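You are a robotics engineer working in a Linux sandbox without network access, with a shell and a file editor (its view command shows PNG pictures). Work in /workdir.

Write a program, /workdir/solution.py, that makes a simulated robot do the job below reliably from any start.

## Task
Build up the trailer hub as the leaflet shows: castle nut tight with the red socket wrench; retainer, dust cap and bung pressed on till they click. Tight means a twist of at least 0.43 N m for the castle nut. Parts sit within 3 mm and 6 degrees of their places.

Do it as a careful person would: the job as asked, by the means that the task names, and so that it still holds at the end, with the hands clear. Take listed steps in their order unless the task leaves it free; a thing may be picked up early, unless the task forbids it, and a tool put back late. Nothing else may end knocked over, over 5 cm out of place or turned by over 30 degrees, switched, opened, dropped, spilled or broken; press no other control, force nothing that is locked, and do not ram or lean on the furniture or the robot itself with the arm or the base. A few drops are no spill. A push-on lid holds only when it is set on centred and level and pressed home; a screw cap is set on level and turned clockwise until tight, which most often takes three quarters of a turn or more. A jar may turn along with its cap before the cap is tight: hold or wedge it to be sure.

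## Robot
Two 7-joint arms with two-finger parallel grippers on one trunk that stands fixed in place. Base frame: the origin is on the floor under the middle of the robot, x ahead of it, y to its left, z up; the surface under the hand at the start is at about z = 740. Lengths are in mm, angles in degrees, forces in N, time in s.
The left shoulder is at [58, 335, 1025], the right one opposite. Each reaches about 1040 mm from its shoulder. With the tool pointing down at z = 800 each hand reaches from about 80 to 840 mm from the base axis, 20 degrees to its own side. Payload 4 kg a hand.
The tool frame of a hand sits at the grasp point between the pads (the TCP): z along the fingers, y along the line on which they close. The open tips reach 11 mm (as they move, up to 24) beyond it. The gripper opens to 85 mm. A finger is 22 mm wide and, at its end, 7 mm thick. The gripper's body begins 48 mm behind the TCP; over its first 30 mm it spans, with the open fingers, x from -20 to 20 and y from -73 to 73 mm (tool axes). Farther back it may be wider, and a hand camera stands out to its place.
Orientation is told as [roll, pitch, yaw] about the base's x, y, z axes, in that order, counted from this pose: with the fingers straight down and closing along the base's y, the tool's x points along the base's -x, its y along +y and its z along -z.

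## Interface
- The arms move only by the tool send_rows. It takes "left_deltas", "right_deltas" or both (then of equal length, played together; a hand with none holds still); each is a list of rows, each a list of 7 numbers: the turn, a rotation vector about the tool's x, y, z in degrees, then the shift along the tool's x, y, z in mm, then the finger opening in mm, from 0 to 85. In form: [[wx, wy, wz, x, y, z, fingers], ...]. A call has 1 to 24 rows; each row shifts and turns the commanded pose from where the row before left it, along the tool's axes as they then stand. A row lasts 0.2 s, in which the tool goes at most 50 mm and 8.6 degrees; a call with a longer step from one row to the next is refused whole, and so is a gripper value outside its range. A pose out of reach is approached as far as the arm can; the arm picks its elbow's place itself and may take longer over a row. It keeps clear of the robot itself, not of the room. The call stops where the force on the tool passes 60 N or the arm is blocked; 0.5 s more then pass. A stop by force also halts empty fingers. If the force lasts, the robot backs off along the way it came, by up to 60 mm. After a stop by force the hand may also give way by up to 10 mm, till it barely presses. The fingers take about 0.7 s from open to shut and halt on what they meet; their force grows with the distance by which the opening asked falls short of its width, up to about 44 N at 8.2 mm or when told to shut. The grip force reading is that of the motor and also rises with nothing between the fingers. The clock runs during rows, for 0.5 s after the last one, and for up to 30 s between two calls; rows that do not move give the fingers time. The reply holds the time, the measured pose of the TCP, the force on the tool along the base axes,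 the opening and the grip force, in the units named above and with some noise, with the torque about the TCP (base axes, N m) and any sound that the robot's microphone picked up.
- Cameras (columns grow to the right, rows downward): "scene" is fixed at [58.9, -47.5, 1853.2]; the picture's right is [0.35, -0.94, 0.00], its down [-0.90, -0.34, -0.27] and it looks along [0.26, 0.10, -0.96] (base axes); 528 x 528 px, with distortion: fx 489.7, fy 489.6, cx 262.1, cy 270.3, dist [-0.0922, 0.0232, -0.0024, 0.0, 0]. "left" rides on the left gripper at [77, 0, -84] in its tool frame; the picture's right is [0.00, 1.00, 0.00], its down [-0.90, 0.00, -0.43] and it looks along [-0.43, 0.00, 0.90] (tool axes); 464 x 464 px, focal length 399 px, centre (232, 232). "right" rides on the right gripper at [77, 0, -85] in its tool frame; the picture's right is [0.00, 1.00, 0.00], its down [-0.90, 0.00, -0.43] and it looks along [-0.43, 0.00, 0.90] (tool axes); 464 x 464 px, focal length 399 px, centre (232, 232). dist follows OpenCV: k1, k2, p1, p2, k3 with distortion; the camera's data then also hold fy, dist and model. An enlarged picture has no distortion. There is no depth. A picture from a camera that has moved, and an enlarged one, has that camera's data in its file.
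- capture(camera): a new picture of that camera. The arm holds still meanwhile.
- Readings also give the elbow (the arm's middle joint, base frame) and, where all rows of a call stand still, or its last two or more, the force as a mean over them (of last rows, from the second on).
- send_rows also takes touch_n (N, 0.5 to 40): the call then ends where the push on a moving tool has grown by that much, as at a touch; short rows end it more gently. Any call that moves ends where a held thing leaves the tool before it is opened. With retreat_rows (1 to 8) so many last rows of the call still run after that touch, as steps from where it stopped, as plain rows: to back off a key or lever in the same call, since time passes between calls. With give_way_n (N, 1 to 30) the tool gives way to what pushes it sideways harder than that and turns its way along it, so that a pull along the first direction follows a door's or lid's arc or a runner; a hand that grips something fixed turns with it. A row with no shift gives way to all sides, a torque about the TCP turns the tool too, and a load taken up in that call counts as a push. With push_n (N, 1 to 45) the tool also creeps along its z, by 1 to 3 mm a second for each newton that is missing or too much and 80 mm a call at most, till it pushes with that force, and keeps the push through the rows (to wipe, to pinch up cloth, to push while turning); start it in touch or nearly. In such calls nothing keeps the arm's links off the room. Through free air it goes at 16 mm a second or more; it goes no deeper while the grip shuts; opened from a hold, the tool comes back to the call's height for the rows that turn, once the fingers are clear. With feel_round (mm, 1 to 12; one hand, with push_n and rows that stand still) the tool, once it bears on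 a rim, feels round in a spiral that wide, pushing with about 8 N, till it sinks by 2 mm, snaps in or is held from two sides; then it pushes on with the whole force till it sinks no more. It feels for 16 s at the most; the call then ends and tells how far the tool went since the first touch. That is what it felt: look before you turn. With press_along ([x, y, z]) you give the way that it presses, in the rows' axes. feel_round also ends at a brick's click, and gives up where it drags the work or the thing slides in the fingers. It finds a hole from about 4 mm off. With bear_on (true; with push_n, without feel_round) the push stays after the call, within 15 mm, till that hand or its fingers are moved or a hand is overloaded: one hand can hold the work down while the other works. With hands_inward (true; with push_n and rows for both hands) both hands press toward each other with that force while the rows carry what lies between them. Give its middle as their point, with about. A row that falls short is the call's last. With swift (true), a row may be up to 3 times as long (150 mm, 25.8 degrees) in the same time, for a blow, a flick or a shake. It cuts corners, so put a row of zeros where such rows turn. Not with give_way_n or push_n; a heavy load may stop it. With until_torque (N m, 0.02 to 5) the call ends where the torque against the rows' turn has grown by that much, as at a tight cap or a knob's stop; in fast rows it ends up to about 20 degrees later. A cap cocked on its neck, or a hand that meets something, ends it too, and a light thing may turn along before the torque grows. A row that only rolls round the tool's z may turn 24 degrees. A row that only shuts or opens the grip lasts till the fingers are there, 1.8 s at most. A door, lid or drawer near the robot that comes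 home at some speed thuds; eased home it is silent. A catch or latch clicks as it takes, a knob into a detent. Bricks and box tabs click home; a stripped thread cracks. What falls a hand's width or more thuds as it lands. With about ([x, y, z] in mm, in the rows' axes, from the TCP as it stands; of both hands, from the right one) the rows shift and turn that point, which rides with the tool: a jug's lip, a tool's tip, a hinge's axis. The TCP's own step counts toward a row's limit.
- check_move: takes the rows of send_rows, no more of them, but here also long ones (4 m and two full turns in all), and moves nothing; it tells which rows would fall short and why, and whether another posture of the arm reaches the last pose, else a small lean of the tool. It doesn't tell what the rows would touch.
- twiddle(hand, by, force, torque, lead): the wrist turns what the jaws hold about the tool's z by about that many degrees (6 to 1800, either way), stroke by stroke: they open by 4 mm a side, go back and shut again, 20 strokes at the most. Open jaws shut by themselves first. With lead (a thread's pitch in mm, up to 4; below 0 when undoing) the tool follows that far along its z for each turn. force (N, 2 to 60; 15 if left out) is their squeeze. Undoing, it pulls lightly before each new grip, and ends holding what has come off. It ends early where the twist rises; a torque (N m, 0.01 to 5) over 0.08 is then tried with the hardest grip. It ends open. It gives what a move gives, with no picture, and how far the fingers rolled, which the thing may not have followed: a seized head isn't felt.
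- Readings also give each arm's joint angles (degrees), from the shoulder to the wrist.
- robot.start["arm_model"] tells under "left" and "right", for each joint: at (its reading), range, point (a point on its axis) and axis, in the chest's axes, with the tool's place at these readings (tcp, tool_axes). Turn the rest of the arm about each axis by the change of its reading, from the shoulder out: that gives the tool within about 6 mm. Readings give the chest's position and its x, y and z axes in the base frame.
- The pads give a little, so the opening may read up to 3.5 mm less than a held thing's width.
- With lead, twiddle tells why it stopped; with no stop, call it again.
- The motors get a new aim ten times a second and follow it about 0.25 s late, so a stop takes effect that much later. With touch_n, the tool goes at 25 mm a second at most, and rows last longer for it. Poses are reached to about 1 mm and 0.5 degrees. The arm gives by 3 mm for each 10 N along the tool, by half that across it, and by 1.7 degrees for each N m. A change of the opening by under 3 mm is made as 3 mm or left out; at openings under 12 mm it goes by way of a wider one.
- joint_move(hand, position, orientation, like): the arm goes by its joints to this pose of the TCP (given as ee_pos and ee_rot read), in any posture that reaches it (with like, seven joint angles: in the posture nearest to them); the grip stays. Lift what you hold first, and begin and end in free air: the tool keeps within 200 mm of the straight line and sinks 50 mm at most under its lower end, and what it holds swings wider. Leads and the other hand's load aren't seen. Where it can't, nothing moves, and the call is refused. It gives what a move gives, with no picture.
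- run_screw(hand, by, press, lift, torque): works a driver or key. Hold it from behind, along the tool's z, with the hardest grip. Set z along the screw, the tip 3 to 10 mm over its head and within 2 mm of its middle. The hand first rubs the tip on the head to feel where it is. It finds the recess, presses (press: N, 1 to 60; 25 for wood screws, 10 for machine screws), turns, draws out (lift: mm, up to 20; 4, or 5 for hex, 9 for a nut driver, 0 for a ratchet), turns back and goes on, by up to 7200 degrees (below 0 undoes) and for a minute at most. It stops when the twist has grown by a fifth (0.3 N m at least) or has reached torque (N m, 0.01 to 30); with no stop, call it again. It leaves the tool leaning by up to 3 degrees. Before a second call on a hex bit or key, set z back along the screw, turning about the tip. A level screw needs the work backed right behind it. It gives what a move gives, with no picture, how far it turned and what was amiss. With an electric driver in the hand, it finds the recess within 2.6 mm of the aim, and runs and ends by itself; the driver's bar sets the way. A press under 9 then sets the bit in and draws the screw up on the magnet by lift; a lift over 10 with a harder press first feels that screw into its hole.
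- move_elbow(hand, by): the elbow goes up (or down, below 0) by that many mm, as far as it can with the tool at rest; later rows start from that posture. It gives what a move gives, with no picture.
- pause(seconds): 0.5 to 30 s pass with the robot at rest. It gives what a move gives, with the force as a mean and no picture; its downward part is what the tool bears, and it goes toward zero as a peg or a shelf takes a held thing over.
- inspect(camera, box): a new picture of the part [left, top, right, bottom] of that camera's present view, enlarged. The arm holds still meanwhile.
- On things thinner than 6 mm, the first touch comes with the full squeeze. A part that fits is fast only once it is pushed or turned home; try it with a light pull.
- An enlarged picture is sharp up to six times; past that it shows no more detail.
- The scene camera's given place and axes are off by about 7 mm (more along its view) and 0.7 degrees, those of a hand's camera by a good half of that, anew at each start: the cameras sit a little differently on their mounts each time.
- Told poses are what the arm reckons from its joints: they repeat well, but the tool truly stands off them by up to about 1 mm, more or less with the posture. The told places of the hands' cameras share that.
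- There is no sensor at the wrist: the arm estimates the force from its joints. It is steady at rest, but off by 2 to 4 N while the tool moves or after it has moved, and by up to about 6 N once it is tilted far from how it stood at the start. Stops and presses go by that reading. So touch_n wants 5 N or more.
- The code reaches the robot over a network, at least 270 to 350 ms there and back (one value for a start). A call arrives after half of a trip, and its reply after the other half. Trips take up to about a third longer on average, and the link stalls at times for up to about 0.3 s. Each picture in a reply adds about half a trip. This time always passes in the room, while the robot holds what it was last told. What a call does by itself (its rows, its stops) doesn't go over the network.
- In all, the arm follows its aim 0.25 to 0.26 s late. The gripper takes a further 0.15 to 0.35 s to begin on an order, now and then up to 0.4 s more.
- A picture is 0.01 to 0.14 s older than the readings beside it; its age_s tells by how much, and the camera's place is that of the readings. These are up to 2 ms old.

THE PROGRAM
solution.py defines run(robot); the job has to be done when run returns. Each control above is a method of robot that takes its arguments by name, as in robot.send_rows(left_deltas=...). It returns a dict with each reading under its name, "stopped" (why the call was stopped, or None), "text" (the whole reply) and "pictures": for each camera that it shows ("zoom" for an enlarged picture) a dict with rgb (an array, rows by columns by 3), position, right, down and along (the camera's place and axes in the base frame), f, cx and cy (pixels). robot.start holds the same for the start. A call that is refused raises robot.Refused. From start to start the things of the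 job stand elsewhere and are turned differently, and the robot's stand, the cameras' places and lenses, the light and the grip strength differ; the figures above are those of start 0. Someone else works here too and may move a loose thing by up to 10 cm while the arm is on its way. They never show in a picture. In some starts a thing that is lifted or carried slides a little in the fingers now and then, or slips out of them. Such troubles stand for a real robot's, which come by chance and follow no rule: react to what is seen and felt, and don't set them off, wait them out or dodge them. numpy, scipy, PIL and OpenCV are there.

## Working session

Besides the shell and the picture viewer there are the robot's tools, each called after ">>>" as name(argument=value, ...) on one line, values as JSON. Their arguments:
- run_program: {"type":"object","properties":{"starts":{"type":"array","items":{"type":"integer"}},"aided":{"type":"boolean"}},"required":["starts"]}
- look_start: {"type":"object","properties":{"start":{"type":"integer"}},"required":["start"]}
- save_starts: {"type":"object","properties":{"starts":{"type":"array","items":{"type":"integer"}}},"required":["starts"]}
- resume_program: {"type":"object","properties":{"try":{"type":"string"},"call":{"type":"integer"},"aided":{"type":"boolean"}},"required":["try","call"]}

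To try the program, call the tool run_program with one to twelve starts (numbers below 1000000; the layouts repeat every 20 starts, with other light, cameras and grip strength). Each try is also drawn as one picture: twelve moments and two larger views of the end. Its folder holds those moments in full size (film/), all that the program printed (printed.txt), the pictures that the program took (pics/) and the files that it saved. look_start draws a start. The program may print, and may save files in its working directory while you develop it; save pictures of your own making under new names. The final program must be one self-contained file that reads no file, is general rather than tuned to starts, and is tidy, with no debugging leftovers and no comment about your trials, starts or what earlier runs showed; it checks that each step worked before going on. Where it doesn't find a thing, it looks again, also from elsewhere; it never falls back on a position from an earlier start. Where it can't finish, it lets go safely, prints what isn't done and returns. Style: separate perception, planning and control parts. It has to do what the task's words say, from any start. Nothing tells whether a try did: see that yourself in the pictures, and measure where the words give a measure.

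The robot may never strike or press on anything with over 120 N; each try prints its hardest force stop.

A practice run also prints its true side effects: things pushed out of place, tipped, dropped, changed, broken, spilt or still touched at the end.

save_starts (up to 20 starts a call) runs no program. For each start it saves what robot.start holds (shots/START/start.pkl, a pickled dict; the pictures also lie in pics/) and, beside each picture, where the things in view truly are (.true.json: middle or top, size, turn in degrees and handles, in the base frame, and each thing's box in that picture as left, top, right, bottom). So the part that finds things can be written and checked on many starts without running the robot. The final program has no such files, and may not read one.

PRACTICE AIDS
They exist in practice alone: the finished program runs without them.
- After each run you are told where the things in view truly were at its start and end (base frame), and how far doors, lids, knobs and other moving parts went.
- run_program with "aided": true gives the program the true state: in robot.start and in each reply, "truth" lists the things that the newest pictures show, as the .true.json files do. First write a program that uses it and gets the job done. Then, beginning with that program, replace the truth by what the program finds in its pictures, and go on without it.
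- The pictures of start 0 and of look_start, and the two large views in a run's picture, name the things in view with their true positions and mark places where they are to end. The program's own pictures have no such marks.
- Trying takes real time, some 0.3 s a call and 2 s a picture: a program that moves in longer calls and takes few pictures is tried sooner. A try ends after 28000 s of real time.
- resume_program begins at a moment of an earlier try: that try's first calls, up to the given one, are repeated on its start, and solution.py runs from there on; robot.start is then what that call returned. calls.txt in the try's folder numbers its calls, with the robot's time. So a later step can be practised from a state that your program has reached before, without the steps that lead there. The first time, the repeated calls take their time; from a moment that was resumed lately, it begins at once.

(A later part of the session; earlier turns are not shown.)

```bash
cd /workdir; cat src/c_see.py
```

```text
# ======================================================================================
# Perception
# ======================================================================================

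# Colours as (log red/green, log blue/green, log green), counted from the table's colour.
SWATCHES = {
    "table": ((0, 0, 0.15), (0, 0, -0.25), (-0.02, 0, -0.65), (0, 0.06, -1.0)),
    "steel": ((0.14, 0.22, 0.65), (0.14, 0.22, 0.3), (0.15, 0.2, 0), (0.24, 0.14, 0), (0.24, 0.14, 0.4)),
    "dark": ((0.13, 0.24, -0.3), (0.13, 0.24, -0.85), (0.18, 0.16, -0.7)),
    "black": ((0.1, 0.2, -1.6), (0.2, 0.05, -1.4), (0.15, 0.2, -2.3)),
    "brown": ((0.45, 0.05, -0.4), (0.5, 0.05, -0.8), (0.65, 0.05, -0.7)),
    "red": ((1.17, 0.1, -0.5), (1.17, 0.1, -1.2)),
    "blue": ((-0.05, 0.43, -0.1), (-0.08, 0.45, -0.6), (-0.08, 0.45, -1.2)),
    "wood": ((0.28, -0.06, 0.35), (0.3, -0.08, 0)),
    "gold": ((0.2, -0.3, 0.55), (0.35, -0.6, 0.3), (0.45, -0.7, -0.3), (0.25, -0.5, -0.9)),
}
COLOUR_WEIGHTS = vec(1, 1, 0.25)
TABLE_HUE = vec(-0.16, -0.21)
WORK_AREA = (vec(150, -660), vec(950, 660))
GOOD_MATCH = 0.6
ON_SPINDLE_MATCH = 0.35


class View:
    """One picture with its camera; `correction` shifts and turns the camera along its own axes."""

    def __init__(self, picture, correction=np.zeros(6)):
        self.rgb = np.asarray(picture["rgb"])
        self.focal = picture["f"]
        self.centre = vec(picture["cx"], picture["cy"]) - 0.5
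        self.told_pos = np.asarray(picture["position"], float)
        self.told_rot = np.stack([picture["right"], picture["down"], picture["along"]], 1)
        self.correct(correction)

    def correct(self, correction):
        self.pos = self.told_pos + self.told_rot @ correction[:3]
        self.rot = self.told_rot @ turn(correction[3:])

    def seen_from(self, pose):
        """This view, with its camera given in the frame of a hand."""
        view = copy(self)
        view.pos, view.rot = (self.pos - pose.pos) @ pose.rot, pose.rot.T @ self.rot
        return view

    def project(self, points):
        local = (points - self.pos) @ self.rot
        return self.centre + self.focal * local[..., :2] / np.maximum(local[..., 2:], 1.0)

    def pixels_per_mm(self, point):
        return self.focal / max((point - self.pos) @ self.rot[:, 2], 1.0)

    def level_with(self, point, z):
        """Where the line of sight through a point meets the level z."""
        return self.pos + (point - self.pos) * (z - self.pos[2]) / (point[2] - self.pos[2])

    def shows(self, pixels, margin=3):
        size = vec(*self.rgb.shape[1::-1])
        return np.all((pixels >= margin) & (pixels <= size - 1 - margin), axis=-1)

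    def from_above(self, image, z, step):
        """`image` laid onto the level z over the work area: rows along x, columns along y."""
        low, high = WORK_AREA
        camera = np.array([[self.focal, 0, self.centre[0]], [0, self.focal, self.centre[1]], [0, 0, 1]])
        plane = np.stack([vec(0, step, 0), vec(step, 0, 0), vec(*low, z) - self.pos], 1)
        size = tuple(int(n) for n in (high - low)[::-1] / step)
        return cv2.warpPerspective(image, camera @ self.rot.T @ plane, size,
                                   flags=cv2.INTER_LINEAR | cv2.WARP_INVERSE_MAP)

    @cached_property
    def logs(self):
        return cv2.GaussianBlur(np.log(self.rgb.astype(np.float32) + 8), (0, 0), 0.7)

    @cached_property
    def materials(self):
        """For each material a mask of the pixels whose colour is nearest to it."""
        red, green, blue = cv2.split(self.logs)
        colours = np.dstack([red - green, blue - green, green])
        sample, hue = colours[::4, ::4].reshape(-1, 3), TABLE_HUE
        brightness = np.median(sample[:, 2])
        for width in (0.18, 0.12, 0.08, 0.06):
            near = sample[np.linalg.norm(sample[:, :2] - hue, axis=1) < width]
            if len(near) > 100:
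                hue, brightness = np.median(near[:, :2], axis=0), np.median(near[:, 2])
        colours = ((colours - vec(*hue, brightness)) * COLOUR_WEIGHTS).astype(np.float32)
        misfits = [np.min([np.square(colours - np.float32(COLOUR_WEIGHTS * swatch)) @ np.ones(3, np.float32)
                           for swatch in swatches], axis=0) for swatches in SWATCHES.values()]
        nearest = np.argmin(misfits, axis=0)
        return {name: (nearest == i).astype(np.float32) for i, name in enumerate(SWATCHES)}

    @cached_property
    def shades(self):
        """The picture on a scale on which grain is about as strong in the dark as in the light."""
        return cv2.GaussianBlur(np.sqrt(self.rgb.astype(np.float32) + 4), (0, 0), 0.8)

    def gradients(self, blur):
        image = cv2.GaussianBlur(self.shades, (0, 0), blur) if blur else self.shades
        return [cv2.Sobel(image, cv2.CV_32F, dx, 1 - dx, scale=1 / 8) for dx in (1, 0)]

    @cached_property
    def grain(self):
        """The slope that noise alone gives."""
        across, down = self.gradients(0)
        return max(float(np.percentile(np.sqrt((across ** 2 + down ** 2).sum(2)), 35)), 0.01)

    @cached_property
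    def edge_fields(self):
        return {}

    def edge_field(self, blur):
        """Edge directions as doubled angles, near unit length at a clear edge."""
        blur = round(4 * blur) / 4
        if blur not in self.edge_fields:
            across, down = self.gradients(blur)
            xx, yy, xy = (across * across).sum(2), (down * down).sum(2), (across * down).sum(2)
            self.edge_fields[blur] = np.dstack([xx - yy, 2 * xy]) / (xx + yy + (4 * self.grain) ** 2)[..., None]
        return self.edge_fields[blur]

    def agreement(self, edges, pixels, normals):
        """How well the edges at these pixels lie across the normals, from -1 to 1."""
        last = np.array(edges.shape[1::-1]) - 1
        column, row = np.moveaxis(np.clip(np.rint(pixels).astype(int), 0, last), -1, 0)
        x, y = normals.T
        return (edges[row, column] * np.stack([x * x - y * y, 2 * x * y], 1)).sum(-1) * self.shows(pixels)


def trace(view, outline, thing):
    """An outline's points and directions in the base frame, for a thing as `view` sees it."""
    points = thing.pos + outline[:, :3] @ thing.rot.T
    along = outline[:, 3:6] @ thing.rot.T
    return points + outline[:, 6:] * unit(np.cross(along, points - view.pos)), along


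def normals_in(view, points, along):
    return unit(view.project(points + 0.1 * along) - view.project(points))[:, ::-1] * (1, -1)


def search(view, outline, guess, step, shifts, rotations=((0, 0, 0),), about=None):
    """The best of the given shifts and turns of `guess`, judged by the edges under its outline."""
    edges = view.edge_field(max(0.0, 0.5 * step * view.pixels_per_mm(guess.top) - 0.5))
    best = replace(guess, match=-1.0)
    for rotation in rotations:
        turned = guess.moved(rotation=rotation, about=about)
        points, along = trace(view, outline, turned)
        pixels = view.project(points + shifts[:, None])
        scores = view.agreement(edges, pixels, normals_in(view, points, along)).mean(1)
        if scores.max() > best.match:
            best = replace(turned.moved(shifts[scores.argmax()]), match=float(scores.max()))
    return best


def nearest_edges(view, outline, thing, reach):
    """For each point of the outline: the nearest clear edge across it, its normal, and whether one is there."""
    points, along = trace(view, outline, thing)
    pixels, normals = view.project(points), normals_in(view, points, along)
    offsets = span(reach + 1, 0.25)
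    probes = (pixels[:, None] + normals[:, None] * offsets[:, None]).astype(np.float32)
    profiles = cv2.remap(view.shades, probes[..., 0], probes[..., 1], cv2.INTER_CUBIC)
    slopes = np.linalg.norm(profiles[:, 4:] - profiles[:, :-4], axis=2)
    peaks = slopes * (slopes >= ndimage.maximum_filter1d(slopes, 5, axis=1))
    peaks[:, [0, -1]] = 0
    offsets = offsets[2:-2]
    choice = (np.sqrt(peaks) * np.exp(-(offsets / reach) ** 2)).argmax(1)
    targets = pixels + normals * offsets[choice, None]
    return targets, normals, (peaks.max(1) > 0) & (view.agreement(view.edge_field(0), targets, normals) > 0.4)


def misfit(view, outline, thing, edges):
    targets, normals, found = edges
    return ((view.project(trace(view, outline, thing)[0]) - targets) * normals).sum(1)[found]


def match_of(view, outline, thing):
    """The share of the outline that lies on edges of the picture."""
    slack = max(0.8, 0.3 * view.pixels_per_mm(thing.top))
    errors = misfit(view, outline, thing, nearest_edges(view, outline, thing, 2 * slack))
    return float((np.abs(errors) < slack).sum() / len(outline))


def refine(view, outline, guess, free):
    """Fit an outline to the picture. `free` names what may change: shifts xyz, turns XYZ."""
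    chosen = ["xyzXYZ".index(letter) for letter in free]

    def changed(thing, values):
        change = np.zeros(6)
        change[chosen] = values
        return thing.moved(change[:3], change[3:])

    thing, scale = guess, view.pixels_per_mm(guess.top)
    for reach in (1.2, 0.8, 0.6, 0.5):
        edges = nearest_edges(view, outline, thing, max(1.5, reach * scale))
        if edges[2].sum() < 0.2 * len(outline):
            return replace(thing, match=0.0)
        solved = least_squares(lambda v: np.r_[misfit(view, outline, changed(thing, v), edges), 0.1 * v],
                               np.zeros(len(chosen)), loss="cauchy", f_scale=max(0.5, 0.12 * scale))
        thing = changed(thing, solved.x)
    return replace(thing, match=match_of(view, outline, thing))


def level_shifts(half, step):
    return grid(span(half, step), span(half, step), [0])


def visible_edges(view, thing):
    """The edges of a thing that its own body doesn't hide from the camera."""
    kind = thing.kind
    points = (trace(view, kind.edges, thing)[0] - thing.pos) @ thing.rot
    sight = unit((view.pos - thing.pos) @ thing.rot - points)
    x, y, z = (points[:, None] + sight[:, None] * np.geomspace(1, 60, 14)[:, None]).T
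    radii, heights = np.array(kind.profile).T
    return kind.edges[np.all(np.hypot(x, y) > np.interp(z, heights, radii, 0, 0) - 0.15, axis=0)]


def locate(view, guess, half):
    """Fit a thing that rests within `half` of the guess, the same way up."""
    kind = guess.kind
    outline = kind.outline if guess.upright else visible_edges(view, guess)
    coarse = 2.5 if kind.extent > 30 else 1.0
    yaws = span(15 if guess.on_its_side else kind.period / 2, np.degrees(1.3 * coarse / kind.extent))
    thing = search(view, outline, guess, coarse, level_shifts(half, coarse), np.outer(yaws, UP))
    if kind.extent > 30:
        thing = search(view, outline, thing, 0.75, level_shifts(3, 0.75), np.outer(span(3, 1), UP))
    return refine(view, outline, thing, "xyZ" if len(yaws) > 1 else "xy")


def colour_score(view, zones, z, step):
    """For each place on the level z, how well the colours round it suit the zones, from 0 to 1."""
    score = 1.0
    for inner, outer, materials, share in zones:
        mask = sum(view.materials[name] for name in materials.split())
        radii = np.hypot(*np.meshgrid(span(outer, step), span(outer, step)))
        kernel = ((radii >= inner) & (radii <= outer)).astype(np.float32)
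        covered = cv2.filter2D(view.from_above(mask, z, step), -1, kernel / kernel.sum())
        score = score * np.clip(2 * covered / share - 1, 0, 1)
    return cv2.GaussianBlur(score, (0, 0), 1.0)


def peaks_of(score, step, spacing, least, count):
    """The places of the highest peaks of a score, with their values."""
    peaks = []
    for _ in range(count):
        _, value, _, (column, row) = cv2.minMaxLoc(score)
        if value < least:
            break
        plateau = ndimage.label(score > 0.9 * value)[0]
        middle = ndimage.center_of_mass(plateau == plateau[row, column])
        peaks.append((WORK_AREA[0] + step * vec(*middle), value))
        cv2.circle(score, (column, row), int(spacing / step), 0, -1)
    return peaks


def spot(view, kinds):
    """Everything in a wide view that looks like one of the kinds as it is laid out, best first."""
    things = []
    for kind in kinds:
        foot_z, size = TABLE_Z + kind.stand, kind.zones[-1][1]
        step = 1.5 if size < 45 else 3.0
        score = colour_score(view, kind.zones, foot_z + kind.outline[0, 2], step)
        for place, colour in peaks_of(score, step, size, 0.2, 3):
            thing = locate(view, Thing(kind, at_height(place, foot_z)), 20 if kind.period >= 90 else 4)
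            things.append(replace(thing, match=np.sqrt(thing.match) * colour))
    return sorted(things, key=lambda thing: -thing.match)


def spot_strays(view, kind, known):
    """The places in a wide view, apart from the known cylinders, that have a kind's colours, with a score."""
    step, z, size = 2.0, TABLE_Z + kind.radius / 2, max(kind.radius, kind.extent * 0.7)
    mask = view.from_above(sum(view.materials[name] for name in kind.materials.split()), z, step)
    for *top, radius in known:
        for point in np.linspace(at_height(top, TABLE_Z), top, 6):
            x, y = (view.level_with(point, z)[:2] - WORK_AREA[0]) / step
            cv2.circle(mask, (int(y), int(x)), int((radius + 4) / step), 0, -1)
    near, wide = (cv2.GaussianBlur(mask, (0, 0), width * size / step) for width in (0.75, 1.5))
    return [(at_height(place, z), value) for place, value in peaks_of(near - 1.5 * wide, step, 2 * size, 0.02, 4)]


def locate_fallen(view, kind, place, floors):
    """Fit a thing that the camera sees near a place; it may lie any way up, on any of the floors."""
    tilt, spin = kind.lying
    yaws = span(kind.period / 2, 6)
    postures = ([(0, 0, yaw) for yaw in yaws], [(0, 180, yaw) for yaw in yaws],
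                [(spin, tilt, yaw) for yaw in range(0, 360, 8)])
    step = 2.0 if kind.extent > 30 else 1.0
    shifts = level_shifts(12 * step, step)
    fits = []
    for floor in floors:
        for turns in postures:
            guesses = []
            for angles in turns:
                thing = Thing(kind, place, Rotation.from_euler("zyz", angles, degrees=True).as_matrix())
                middle = view.level_with(place, floor + thing.middle[2] - thing.lowest)
                thing = thing.laid_on(at_height(middle, floor))
                guesses.append(search(view, visible_edges(view, thing), thing, step, shifts))
            for thing in sorted(guesses, key=lambda guess: -guess.match)[:4]:
                fits.append(refine(view, visible_edges(view, thing), thing, "xyXYZ"))
    return max(fits, key=lambda thing: thing.match)


def bare_places(views):
    """Places round which the views show nothing but the table's top."""
    step, stride = 4.0, 10
    table = np.max([view.from_above(view.materials["table"], TABLE_Z, step) for view in views], axis=0)
    room = step * ndimage.distance_transform_edt(np.pad(table > 0.5, 1))[1:-1:stride, 1:-1:stride]
    return [at_height(WORK_AREA[0] + step * stride * cell, TABLE_Z) for cell in np.argwhere(room > 100)]


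def outline_in_hand(hold, opening):
    """The edges of a held thing that the hand's camera sees clear of the pads."""
    kind = hold.kind
    if kind.held_outline is not None:
        return kind.held_outline
    ahead = (kind.foot[:, :2] @ hold.rot[0, :2]) > 0.6 * np.hypot(*kind.foot[:, :2].T)
    outline = np.vstack([kind.outline, kind.foot[ahead]])
    if kind.squeeze:
        squash = min(1.0, opening / kind.width)
        outline = outline * (1, squash, 1, 1, squash, 1, 1)
    along, across = (outline[:, :2] @ hold.rot[:2, :2].T).T
    return outline[(np.abs(across) < opening / 2 - 1.2) | (along > 20)]


def locate_held(view, guess, opening):
    """Fit a held thing in the hand's frame. It may have slid along the pads or swung between them."""
    kind, outline = guess.kind, outline_in_hand(guess, opening)
    pads = guess.pos + guess.axis * min(kind.tips + 8, kind.height)
    spins = span(15, 3) if kind.period else [0]
    free = "xyzZ" if kind.period else "xyz"
    steady = search(view, outline, guess, 0.75, grid(span(3, 0.75), span(1.5, 0.75), span(3, 0.75)),
                    grid([0], [0], spins))
    steady = refine(view, outline, steady, free)
    swung = search(view, outline, guess, 1.0, grid(span(8, 1), [0], span(12, 1.5) + 3),
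                   grid([0], span(24, 3), spins[::2]), pads)
    swung = max((refine(view, outline, start, free + "Y") for start in (steady, swung)),
                key=lambda thing: thing.match)
    dbg('   held', steady.pos - guess.pos, round(steady.match, 2), 'swung', swung.pos - guess.pos, round(swung.match, 2), 'ang', round(angle_between(swung.axis, guess.axis), 1))
    if swung.match > steady.match + 0.1 or (swung.match >= steady.match - 0.02
                                            and angle_between(swung.axis, steady.axis) > 4):
        return swung
    return steady


def locate_on_spindle(view, kind, axis):
    """Fit a part that is on the spindle, at its place or anywhere above it."""
    guess = Thing(kind, at_height(axis, TABLE_Z + kind.seat))
    heights = np.arange(-3, SPINDLE.height + 14 - kind.seat, 0.6)
    yaws = span(kind.period / 2, 1.5 if kind is HUB else 4)
    thing = search(view, kind.outline, guess, 0.5, grid([-0.5, 0, 0.5], [-0.5, 0, 0.5], heights),
                   np.outer(yaws, UP))
    thing = refine(view, kind.outline, thing, "xyzZ" if kind.period else "xyz")
    sight = unit(thing.top - view.pos)
    along = (axis[:2] - thing.pos[:2]) @ sight[:2] / (sight[:2] @ sight[:2])
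    dbg('   on spindle', kind.name, thing.pos - guess.pos, round(thing.match, 2), 'along', round(along, 1), 'tilt', round(angle_between(refine(view, kind.outline, thing, "xyzXY").axis, UP), 1))
    return thing.moved(sight * np.clip(along, -3, 3))


def locate_tip(view, spindle, half):
    tip = search(view, SPINDLE_TIP, spindle, 0.3, level_shifts(half, 0.3))
    return refine(view, SPINDLE_TIP, tip, "xy")


def calibrate(plates, tips, spindle):
    """A hand camera's correction and the spindle's place, from its plate and tip seen from all sides."""
    def placed(values):
        for view in plates + tips:
            view.correct(values[:6])
        return spindle.moved((*values[6:8], 0), UP * values[8])

    def solve(values, fits):
        edges = [(view, outline, nearest_edges(view, outline, fit, 1.5)) for view, outline, fit in fits]

        def errors(trial):
            thing = placed(trial)
            return np.concatenate([misfit(view, outline, thing, found) / view.pixels_per_mm(thing.pos)
                                   for view, outline, found in edges]
                                  + [trial[:6] * (0.03, 0.03, 0.03, 1, 1, 1)])

        return least_squares(errors, values, loss="soft_l1", f_scale=0.4).x

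    fits = []
    for view in plates:
        fit = search(view, SPINDLE.outline, spindle, 2.0, grid(span(20, 2), span(20, 2), span(12, 4)),
                     np.outer(span(3, 1.5), UP))
        fit = search(view, SPINDLE.outline, fit, 0.7, grid(span(3, 0.7), span(3, 0.7), span(4, 1)))
        fits.append((view, SPINDLE.outline, refine(view, SPINDLE.outline, fit, "xyzXYZ")))
    values = solve(np.zeros(9), fits)
    for _ in range(2):
        thing = placed(values)
        fits = ([(view, SPINDLE.outline, refine(view, SPINDLE.outline, thing, "xyz")) for view in plates]
                + [(view, SPINDLE_TIP, locate_tip(view, thing, 2.4)) for view in tips])
        values = solve(values, [entry for entry in fits if entry[2].match > 0.5])
    thing = placed(values)
    dbg('   calib', values, [round(f.match, 2) for _, _, f in fits], [locate_tip(v, thing, 2.4).pos[:2] - thing.pos[:2] for v in tips])
    return values[:6], replace(thing, match=float(np.mean([fit.match for _, _, fit in fits])))


def leaflet_foot(views, behind_x):
    """The two ends of the line on which the leaflet stands, or None."""
    step = 4.0
    table, light = (np.max([view.from_above(view.materials[name], TABLE_Z, step) for view in views], axis=0)
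                    > 0.5 for name in ("table", "steel"))
    sheet = (light & ~table).astype(np.uint8)
    sheet[:max(0, int((behind_x - WORK_AREA[0][0]) / step))] = 0
    sheet = cv2.morphologyEx(sheet, cv2.MORPH_CLOSE, np.ones((3, 3), np.uint8))
    contours = cv2.findContours(sheet, cv2.RETR_EXTERNAL, cv2.CHAIN_APPROX_SIMPLE)[0]
    largest = max(contours, key=cv2.contourArea, default=None)
    if largest is None or cv2.contourArea(largest) * step ** 2 < 15000:
        return None
    corners = WORK_AREA[0] + step * cv2.approxPolyDP(cv2.convexHull(largest), 3, True)[:, 0, ::-1]
    edges = [(a, b) for a, b in zip(corners, np.roll(corners, 1, axis=0))
             if a[0] + b[0] < 2 * corners[:, 0].mean()]
    return max(edges, key=lambda edge: abs(edge[0][1] - edge[1][1]), default=None)
```

```bash
cd /workdir; cat src/d_plan.py src/e_control.py
```

```text
# ======================================================================================
# Planning
# ======================================================================================

HAND_DOWN = np.diag([-1.0, 1.0, -1.0])
TRAVEL_Z = 960.0
WRIST_TO_TCP = 309.5
UPPER_ARM = 420.8
ROLL_RANGE = (18.0, 332.0)
PALM_DEPTH = 46.0
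PAD_HALF = 11.0
FINGER_ROOM = 20.0
CARRY_GAP = 20.0
MOST_LEAN = 54.0
WAY_POINTS = 33


@dataclass(frozen=True)
class Pose:
    """A hand's pose: the yaw counts on through full turns, the lean is a turn about the hand's axes."""
    pos: np.ndarray
    yaw: float
    lean: np.ndarray = field(default_factory=lambda: np.zeros(3))

    @property
    def rot(self):
        return turn(UP * self.yaw) @ HAND_DOWN @ turn(self.lean)

    def shifted(self, shift):
        return replace(self, pos=self.pos + shift)

    def at(self, z):
        return replace(self, pos=at_height(self.pos, z))

    def leaned(self, angle):
        return replace(self, lean=vec(0, angle, 0))

    def towards(self, other, share):
        return Pose(self.pos + share * (other.pos - self.pos), self.yaw + share * (other.yaw - self.yaw),
                    self.lean + share * (other.lean - self.lean))


@dataclass(frozen=True)
class Reach:
    """Where one arm works at ease. A roll is the wrist's turn, from one end of its range."""
    sign: int

    @property
    def shoulder(self):
        return vec(58, 335 * self.sign, 1025)

    def azimuth(self, place):
        return bearing_of(place[:2] - self.shoulder[:2])

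    def pose(self, pos, roll):
        return Pose(np.asarray(pos, float), self.azimuth(pos) + self.sign * roll)

    def roll(self, pose):
        return self.sign * (pose.yaw - self.azimuth(pose.pos))

    def yaws(self, place, yaw, period):
        """The yaws within the wrist's range that equal `yaw` up to the period."""
        choices = yaw % period + period * np.arange(-720 // period, 720 // period)
        rolls = self.sign * (choices - self.azimuth(place))
        return choices[(rolls >= ROLL_RANGE[0]) & (rolls <= ROLL_RANGE[1])]

    def nearest_yaw(self, place, yaw, period, roll=180.0):
        wanted = self.pose(place, roll).yaw
        return float(min(self.yaws(place, yaw, period), key=lambda choice: abs(choice - wanted)))

    def allows(self, pose):
        """The arm is neither stretched nor folded, and the elbow stays ahead of the shoulder."""
        wrist = pose.pos - WRIST_TO_TCP * pose.rot[:, 2] - self.shoulder
        return 266 <= np.linalg.norm(wrist) <= 722 and np.linalg.norm(wrist - UPPER_ARM * UP) >= 350

    def eased(self, pose, most=28.0):
        """The pose with the least change of lean that the arm allows, or None."""
        for change in sorted(span(most, 1.0), key=abs):
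            if self.allows(pose.leaned(pose.lean[1] + change)):
                return pose.leaned(pose.lean[1] + change)
        return None

    def swing(self, start, end):
        """The way from start to end along an arc about the shoulder."""
        way = []
        for share in np.linspace(0, 1, WAY_POINTS):
            azimuth, radius = (1 - share) * self.polar(start.pos) + share * self.polar(end.pos)
            pose = start.towards(end, share)
            way.append(replace(pose, pos=at_height(self.shoulder + radius * heading(azimuth), pose.pos[2])))
        return way

    def polar(self, place):
        return vec(self.azimuth(place), apart(place, self.shoulder))

    @property
    def wound_up(self):
        """The roll from which the wrist can turn farthest clockwise."""
        return ROLL_RANGE[self.sign > 0]

    @property
    def rest(self):
        return self.pose(vec(430, 560 * self.sign, 1050), 180)

    def lookouts(self, round_number):
        """Poses from which the hand's camera covers this arm's half of the table; each round has others."""
        shift = (0, 70, -60)[round_number % 3]
        places = ((450, 390, 1060, 0), (600, 390, 1100, 25.5), (600, 130, 1100, 25.5), (450, 130, 1060, 0))
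        return [Pose(vec(x + abs(shift) / 2, self.sign * (y + shift), z), self.sign * 180.0).leaned(lean)
                for x, y, z, lean in places]


def in_steps(way, step, turn_step):
    """The same way, cut into even steps that are no longer than those given."""
    efforts = [max(np.linalg.norm(b.pos - a.pos) / step,
                   np.hypot(b.yaw - a.yaw, np.linalg.norm(b.lean - a.lean)) / turn_step, 1e-6)
               for a, b in zip(way, way[1:])]
    marks = np.cumsum([0, *efforts])
    places = np.interp(np.linspace(0, marks[-1], int(np.ceil(marks[-1])) + 1), marks, np.arange(len(way)))
    legs = np.minimum(places.astype(int), len(way) - 2)
    return [way[leg].towards(way[leg + 1], place - leg) for leg, place in zip(legs, places)]


def finger_reach(opening):
    """How far the finger tips stand out beyond the TCP; they move on an arc as they close."""
    return 11 + (np.sqrt(57.15 ** 2 - (opening / 2 - 4.9) ** 2) - 43) * 13 / 13.9


def cylinders_of(thing):
    """Upright cylinders that enclose a standing thing, as rows of x, y, top z and radius."""
    bulk = np.array([(0, 0, thing.kind.radius, thing.kind.height), *thing.kind.bulk], float)
    return np.column_stack([thing.pos + bulk[:, [0, 1, 3]] @ thing.rot.T, bulk[:, 2]])


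def leaflet_cylinders(foot):
    """The leaflet as a sheet that leans back from its foot line."""
    start, end = (at_height(corner, TABLE_Z) for corner in sorted(foot, key=lambda corner: corner[1]))
    slope = UP + 0.45 * unit(np.cross(end - start, UP))
    points = np.linspace(start, end, 30)[:, None] + np.linspace(5, 265, 14)[:, None] * slope
    return np.column_stack([points.reshape(-1, 3), np.full(30 * 14, 8.0)])


def clearance(pose, opening, cylinders):
    """The least gap between the hand and the cylinders."""
    half = opening / 2
    boxes = np.array([(-12, 12, half + 14, finger_reach(opening) + 3), (-17, 17, half + 30, -18),
                      (-21, 21, max(65, half + 35), -45), (-56, 100, 25, -80), (-42, 42, 42, -92),
                      (30, 82, 52, -126)])
    back, front, side, bottom = boxes.T[:, :, None]
    heights = (cylinders[:, 2:3] - TABLE_Z) * (0, 0, 1, 0)
    discs = np.vstack([cylinders - share * heights for share in (0, 0.25, 0.5, 0.75)])
    x, y, z = ((discs[:, :3] - pose.pos) @ pose.rot).T
    beside = np.hypot(np.maximum(np.maximum(back - x, x - front), 0), np.maximum(np.abs(y) - side, 0))
    beyond = z - bottom - discs[:, 3] * np.hypot(*pose.rot[:2, 2])
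    return float(np.maximum(beside - discs[:, 3], beyond).min())


def room_round(thing, cylinders):
    """The least gap between a carried thing and the table or the cylinders."""
    own = cylinders_of(thing)
    beside = np.linalg.norm(own[:, None, :2] - cylinders[:, :2], axis=2) - own[:, 3:] - cylinders[:, 3]
    beside -= thing.kind.height * np.hypot(*thing.axis[:2])
    return float(min(thing.lowest - TABLE_Z, np.maximum(beside, thing.lowest - cylinders[:, 2]).min()))


def carrying_way(reach, hold, start, end, cylinders):
    """A way that leads the held thing close over whatever is beneath it, so that it can't fall far."""
    def eased(pose):
        return reach.eased(pose) or pose

    def lowest_free(pose):
        for z in np.arange(TABLE_Z + CARRY_GAP, TRAVEL_Z + 20, 5.0):
            if (room_round(hold.carried_by(pose.at(z)), cylinders) >= CARRY_GAP
                    and clearance(eased(pose.at(z)), hold.kind.width, cylinders) >= CARRY_GAP / 2):
                break
        return z

    way = reach.swing(start, end)
    run = np.cumsum([0] + [apart(a.pos, b.pos) + 0.5 * abs(a.yaw - b.yaw) for a, b in zip(way, way[1:])])
    floors = np.array([lowest_free(pose) for pose in way])
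    heights = (floors - 1.5 * np.maximum(np.abs(run - run[:, None]) - 10, 0)).max(axis=1)
    return [eased(pose.at(z)) for pose, z in zip(way, heights)] + [eased(end)]


def grasp_yaws(reach, thing):
    """The hand's yaws in which the pads close well on a thing."""
    kind = thing.kind
    if thing.on_its_side:
        return reach.yaws(thing.pos, bearing_of(thing.axis), 180)
    if kind.period:
        return reach.yaws(thing.pos, thing.yaw - kind.skew, kind.period)
    return reach.yaws(thing.pos, reach.pose(thing.pos, 180).yaw, 10)


def grasp_pose(thing, yaw, lean):
    """The pose in which the finger tips close on the thing at the height that suits it."""
    kind = thing.kind
    pose = Pose(thing.pos, yaw).leaned(lean)
    cosine, sine, _ = heading(abs(lean))
    if thing.upright:
        tips = thing.pos + UP * (kind.tips + PAD_HALF * sine)
    else:
        # The pads overlap the waist as far as their lowest corner, which stays off the table, lets them.
        room = thing.waist[2] - thing.lowest - 0.4
        sideways = min(PAD_HALF, 0.45 * room / max(sine, 0.01))
        lengthways = min(8, (room - sideways * sine) / cosine)
        tips = thing.waist + pose.rot @ vec(np.sign(lean) * (PAD_HALF - sideways), 0, lengthways)
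    return replace(pose, pos=tips - finger_reach(kind.width) * pose.rot[:, 2])


def grasp_choices(reach, thing, cylinders):
    """The grasps that an arm can make, as (merit, pose): roomy, upright and at ease is best."""
    choices = []
    for yaw in grasp_yaws(reach, thing):
        poses = (grasp_pose(thing, yaw, lean) for lean in sorted(span(18, 1.0), key=abs))
        pose = next((pose for pose in poses if reach.allows(pose)), None)
        if pose is None or reach.eased(pose.at(TRAVEL_Z)) is None:
            continue
        gap = clearance(pose, thing.kind.width + FINGER_ROOM, cylinders)
        merit = (min(gap, 25) + 3 * min(gap - 6, 0) - 1.2 * abs(pose.lean[1])
                 - 0.02 * abs(reach.roll(pose) - 180) - 0.02 * abs(apart(thing.pos, reach.shoulder) - 480))
        choices.append((merit, pose))
    return choices


def tipping_way(thing, start, angle):
    """The way on which the hand lifts a thing and tips it about the line between the pads."""
    waist, lift = thing.seen_from(start).waist, UP * (thing.kind.radius + 8)
    poses = (start.leaned(start.lean[1] + angle * share) for share in np.linspace(0, 1, 9))
    return [replace(pose, pos=thing.waist + lift - pose.rot @ waist) for pose in poses]


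def tipping_choice(reach, thing, cylinders):
    """A grasp and an angle that tip a fallen thing on towards upright where it lies, or None.

    The hand leans across the arm's direction, and farthest to the side where its camera goes up.
    """
    size = min(thing.tilt, 95) if thing.on_its_side else min(180 - thing.kind.lying[0], 90)
    choices = []
    for yaw in grasp_yaws(reach, thing):
        askew = abs(wrap(reach.roll(Pose(thing.pos, yaw)) - 90, 180))
        backwards = thing.on_its_side and np.cross(heading(yaw + 90), thing.axis)[2] < 0
        first, last = (MOST_LEAN, MOST_LEAN - size) if backwards else (MOST_LEAN - size, MOST_LEAN)
        start = grasp_pose(thing, yaw, first)
        way = [start, *tipping_way(thing, start, last - first), grasp_pose(thing, yaw, last)]
        if askew <= 45 and all(reach.allows(pose) for pose in way):
            gap = min(clearance(pose, thing.kind.width + FINGER_ROOM, cylinders) for pose in way)
            if gap > 12:
                choices.append((min(gap, 40) - 0.3 * askew - 5 * backwards, start, last - first))
    return max(choices, key=lambda choice: choice[0])[1:] if choices else None


def tipping_spot(reach, hold, near, cylinders, places):
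    """The nearest pose that lays a held, fallen thing where there is room to tip it, or None."""
    for place in sorted(places, key=partial(apart, near.pos)):
        pose = reach.pose(place, 90 if reach.roll(near) < 180 else 270)
        carried = hold.carried_by(pose)
        laid = carried.laid_on(place)
        at_ease = 400 < apart(place, reach.shoulder) < 560 and abs(reach.azimuth(place)) < 60
        if at_ease and tipping_choice(reach, laid, cylinders + (0, 0, 0, 15)):
            return pose.shifted(laid.pos - carried.pos)
    return None


def pressing_pose(reach, kind, top):
    """The pose in which the lowest line of the finger tips runs through the middle of a part's top."""
    pose = reach.pose(top, 180).leaned(kind.press_lean)
    tips = vec(-PAD_HALF * np.sign(kind.press_lean), 0, finger_reach(kind.press_opening))
    return pose.shifted(-pose.rot @ tips)


def carrying_pose(hold, foot, yaw):
    """The pose in which a held thing stands upright with its foot at the given place."""
    pose = Pose(foot, yaw).leaned(np.degrees(np.arctan2(hold.axis[0], -hold.axis[2])))
    return replace(pose, pos=foot - pose.rot @ hold.pos)


def skew_of(hold):
    """A held thing's yaw less the hand's."""
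    return hold.carried_by(carrying_pose(hold, np.zeros(3), 0.0)).yaw


# ======================================================================================
# Control
# ======================================================================================

class Trouble(Exception):
    """A step can't be done."""


class Slipped(Trouble):
    """The held thing has left the fingers."""


class Arm:
    """One arm with its gripper and camera. `pose` is where it is, `aim` where it was last sent."""

    def __init__(self, robot, side):
        self.robot, self.side = robot, side
        self.reach = Reach(1 if side == "left" else -1)
        self.correction = np.zeros(6)
        self.asked_opening = 85.0
        self.clicked = False
        self.carrying = False
        self.read(robot.start)
        self.aim = self.pose
        self.mount = View(robot.start["pictures"][side]).seen_from(self.pose)

    # ---- readings and pictures

    def read(self, reply):
        def reading(name):
            return np.asarray(reply[f"{self.side}_{name}"], float)

        self.joints, self.force = reading("joint angles"), reading("contact_force")
        self.twist, self.opening = float(reading("moment")[2]), float(reading("opening"))
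        self.listen(reply)
        pos, turned = reading("ee_pos"), Rotation.from_euler("xyz", reading("ee_rot"), degrees=True)
        rough_yaw = self.reach.pose(pos, 175 - self.joints[6]).yaw
        yaw = rough_yaw + wrap(2 * np.degrees(np.arctan2(*turned.as_quat()[2:])) - rough_yaw)
        self.pose = Pose(pos, yaw, turn_of(Pose(pos, yaw).rot.T @ turned.as_matrix() @ HAND_DOWN))

    def listen(self, reply):
        self.clicked |= any(line.startswith("heard") and ("snap" in line or "click" in line)
                            for line in reply.get("text", "").splitlines())

    def view_in(self, reply, name):
        self.listen(reply)
        return View(reply["pictures"][name], self.correction)

    def look(self):
        return self.view_in(self.robot.capture(camera=self.side), self.side)

    def look_at(self, point, radius):
        """An enlarged picture of what lies within the radius of a point."""
        local = (point - self.pose.pos) @ self.pose.rot
        size = self.mount.rgb.shape[0]
        half = min((radius + 7) * self.mount.pixels_per_mm(local), size / 2)
        middle = np.clip(self.mount.project(local), half, size - half)
        box = [int(round(value)) for value in (*(middle - half), *(middle + half))]
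        return self.view_in(self.robot.inspect(camera=self.side, box=box), "zoom")

    # ---- plain moves

    def take_reply(self, reply):
        """Note a reply. Tells whether the call was stopped."""
        self.read(reply)
        stopped = reply.get("stopped")
        if stopped:
            self.aim = self.pose
            dbg('   stop', self.pose.pos, self.force, stopped[:90]) if 'as much as was asked' not in stopped else None
        if stopped and self.carrying and "left the tool" in stopped:
            raise Slipped()
        return bool(stopped)

    def send(self, rows, **options):
        rows = [[float(value) for value in (*row, self.asked_opening)] for row in rows]
        return self.take_reply(self.robot.send_rows(**{f"{self.side}_deltas": rows}, **options))

    def follow(self, way, step=45.0, turn_step=8.0, **options):
        """Go through the poses in rows no longer than the steps. Tells whether it was stopped."""
        poses = in_steps([self.aim, *way], step, turn_step)
        rows = [(*turn_of(a.rot.T @ b.rot), *((b.pos - a.pos) @ a.rot)) for a, b in zip(poses, poses[1:])]
        for first in range(0, len(rows), 24):
            self.aim = poses[min(first + 24, len(rows))]
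            if self.send(rows[first:first + 24], **options):
                return True
        return False

    def move(self, target, **options):
        return self.follow([target], **options)

    def feel_to(self, target, touch=8.0, step=4.0):
        """Move gently till the hand touches something. Tells whether it did."""
        return self.move(target, step=step, touch_n=touch)

    def settle(self, target, within=0.35):
        """Trim away what is left between the hand and a target close by, in free air."""
        for _ in range(6):
            self.aim = self.pose
            square = np.linalg.norm(turn_of(self.pose.rot.T @ target.rot)) < 0.6
            error = target.pos - self.pose.pos
            if square and np.linalg.norm(error * (1, 1, 0.6)) < within:
                break
            gain = 0.65 if np.linalg.norm(error) < 2 else 1.0
            self.move(replace(self.pose if square else target, pos=self.pose.pos + gain * error))
        self.aim = replace(self.pose, pos=target.pos)

    def set_fingers(self, opening):
        self.asked_opening = opening
        self.send([np.zeros(6)])

    def rise(self, z=TRAVEL_Z, step=30.0):
        """Go straight up to at least this height, leaning only as far as the reach asks for."""
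        for _ in range(3):
            if self.pose.pos[2] > z - 4:
                return
            target = self.aim.at(z)
            self.move(self.reach.eased(target) or target, step=step)
            self.aim = self.pose

    def travel(self, target):
        """Go over everything on the table to a pose that lies at least as high as TRAVEL_Z."""
        self.rise(min(target.pos[2], TRAVEL_Z + 30))
        for _ in range(3):
            self.aim = self.pose
            self.follow(self.reach.swing(self.pose, target))
            missed = np.linalg.norm(self.pose.pos - target.pos) > 10 or abs(self.pose.yaw - target.yaw) > 5
            if not missed and abs(self.joints[2]) < 75:
                return
            dbg('   posture', self.pose.pos, target.pos, self.joints)
            self.straighten()
        if missed:
            raise Trouble(f"the {self.side} arm doesn't get to {np.round(target.pos)}")

    def straighten(self):
        """Bring the elbow back over the line from shoulder to hand."""
        azimuth = self.reach.azimuth(self.pose.pos)
        roll = float(np.clip(self.reach.roll(self.pose), *ROLL_RANGE))
        pose = self.reach.pose(at_height(self.reach.shoulder + 470 * heading(azimuth), 1080), roll)
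        try:
            self.take_reply(self.robot.joint_move(
                hand=self.side, position=pose.pos.tolist(), orientation=[0.0, 0.0, float(wrap(pose.yaw))],
                like=[-self.reach.sign * azimuth, 25.0, 0.0, 70.0, 0.0, 85.0, 180 - roll]))
        except self.robot.Refused:
            pass
        self.aim = self.pose

    def park(self):
        if np.linalg.norm(self.pose.pos - self.reach.rest.pos) > 15:
            self.travel(self.reach.rest)

    # ---- moves in contact

    def feel_for_hole(self, width, push=10.0):
        """Feel round on a rim till the held thing sinks in."""
        self.send([np.zeros(6)] * 4, push_n=push, feel_round=width, press_along=(-UP @ self.pose.rot).tolist())
        self.aim = self.pose

    def press(self, force, until_click=False):
        """Push straight down from a touch, giving way sideways, till nothing yields any more at this force.

        Gives the height of the hand under the load, and comes back off it.
        """
        start, idle = self.aim, self.force
        for _ in range(30):
            before, load = self.pose.pos[2], self.force - idle
            sideways = np.clip(0.35 * load[:2], -2, 2)
            deeper = np.clip((force - load[2]) / 1.4, 0.5, 5)
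            stopped = self.move(self.aim.shifted((*sideways, -deeper)))
            dbg('     press', self.pose.pos, self.force, self.opening, self.clicked) if VERBOSE else None
            at_rest = self.force[2] - idle[2] > force - 2 and before - self.pose.pos[2] < 0.3
            if stopped or at_rest or (until_click and self.clicked) or start.pos[2] - self.pose.pos[2] > 35:
                break
        lowest = self.pose.pos[2]
        dbg('   pressed', self.pose.pos, self.force, self.opening, self.clicked)
        self.move(start.shifted(5 * UP), step=10.0)
        self.aim = self.pose
        return lowest

    def turn_about(self, axis, angle, pitch=0.0, **options):
        """Turn the hand about the upright line through a place, following a thread of this pitch."""
        start = self.aim
        way = [replace(start, pos=axis + turn(UP * part) @ (start.pos - axis) + UP * pitch * part / 360,
                       yaw=start.yaw + part) for part in np.linspace(0, angle, WAY_POINTS)]
        return self.follow(way, **options)

    def clockwise_room(self):
        """How far the wrist can still turn clockwise."""
        return self.aim.yaw - min(self.reach.pose(self.aim.pos, roll).yaw for roll in ROLL_RANGE)

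    def steady_twist(self):
        self.send([np.zeros(6)] * 4)
        return self.twist

    def twiddle(self, angle):
        """Turn a nut lightly clockwise in the fingers, stroke by stroke. Tells whether it met resistance."""
        reply = self.robot.twiddle(hand=self.side, by=float(angle), force=15.0, torque=0.08, lead=THREAD_PITCH)
        self.read(reply)
        self.aim, self.asked_opening = self.pose, min(85.0, self.opening)
        dbg('   twiddle', self.pose.pos, self.pose.lean, self.joints[6], {k: v for k, v in reply.items() if not k.startswith(('left', 'right', 'chest', 'text', 'pictures', 'truth'))})
        return bool(reply.get("stopped"))
```

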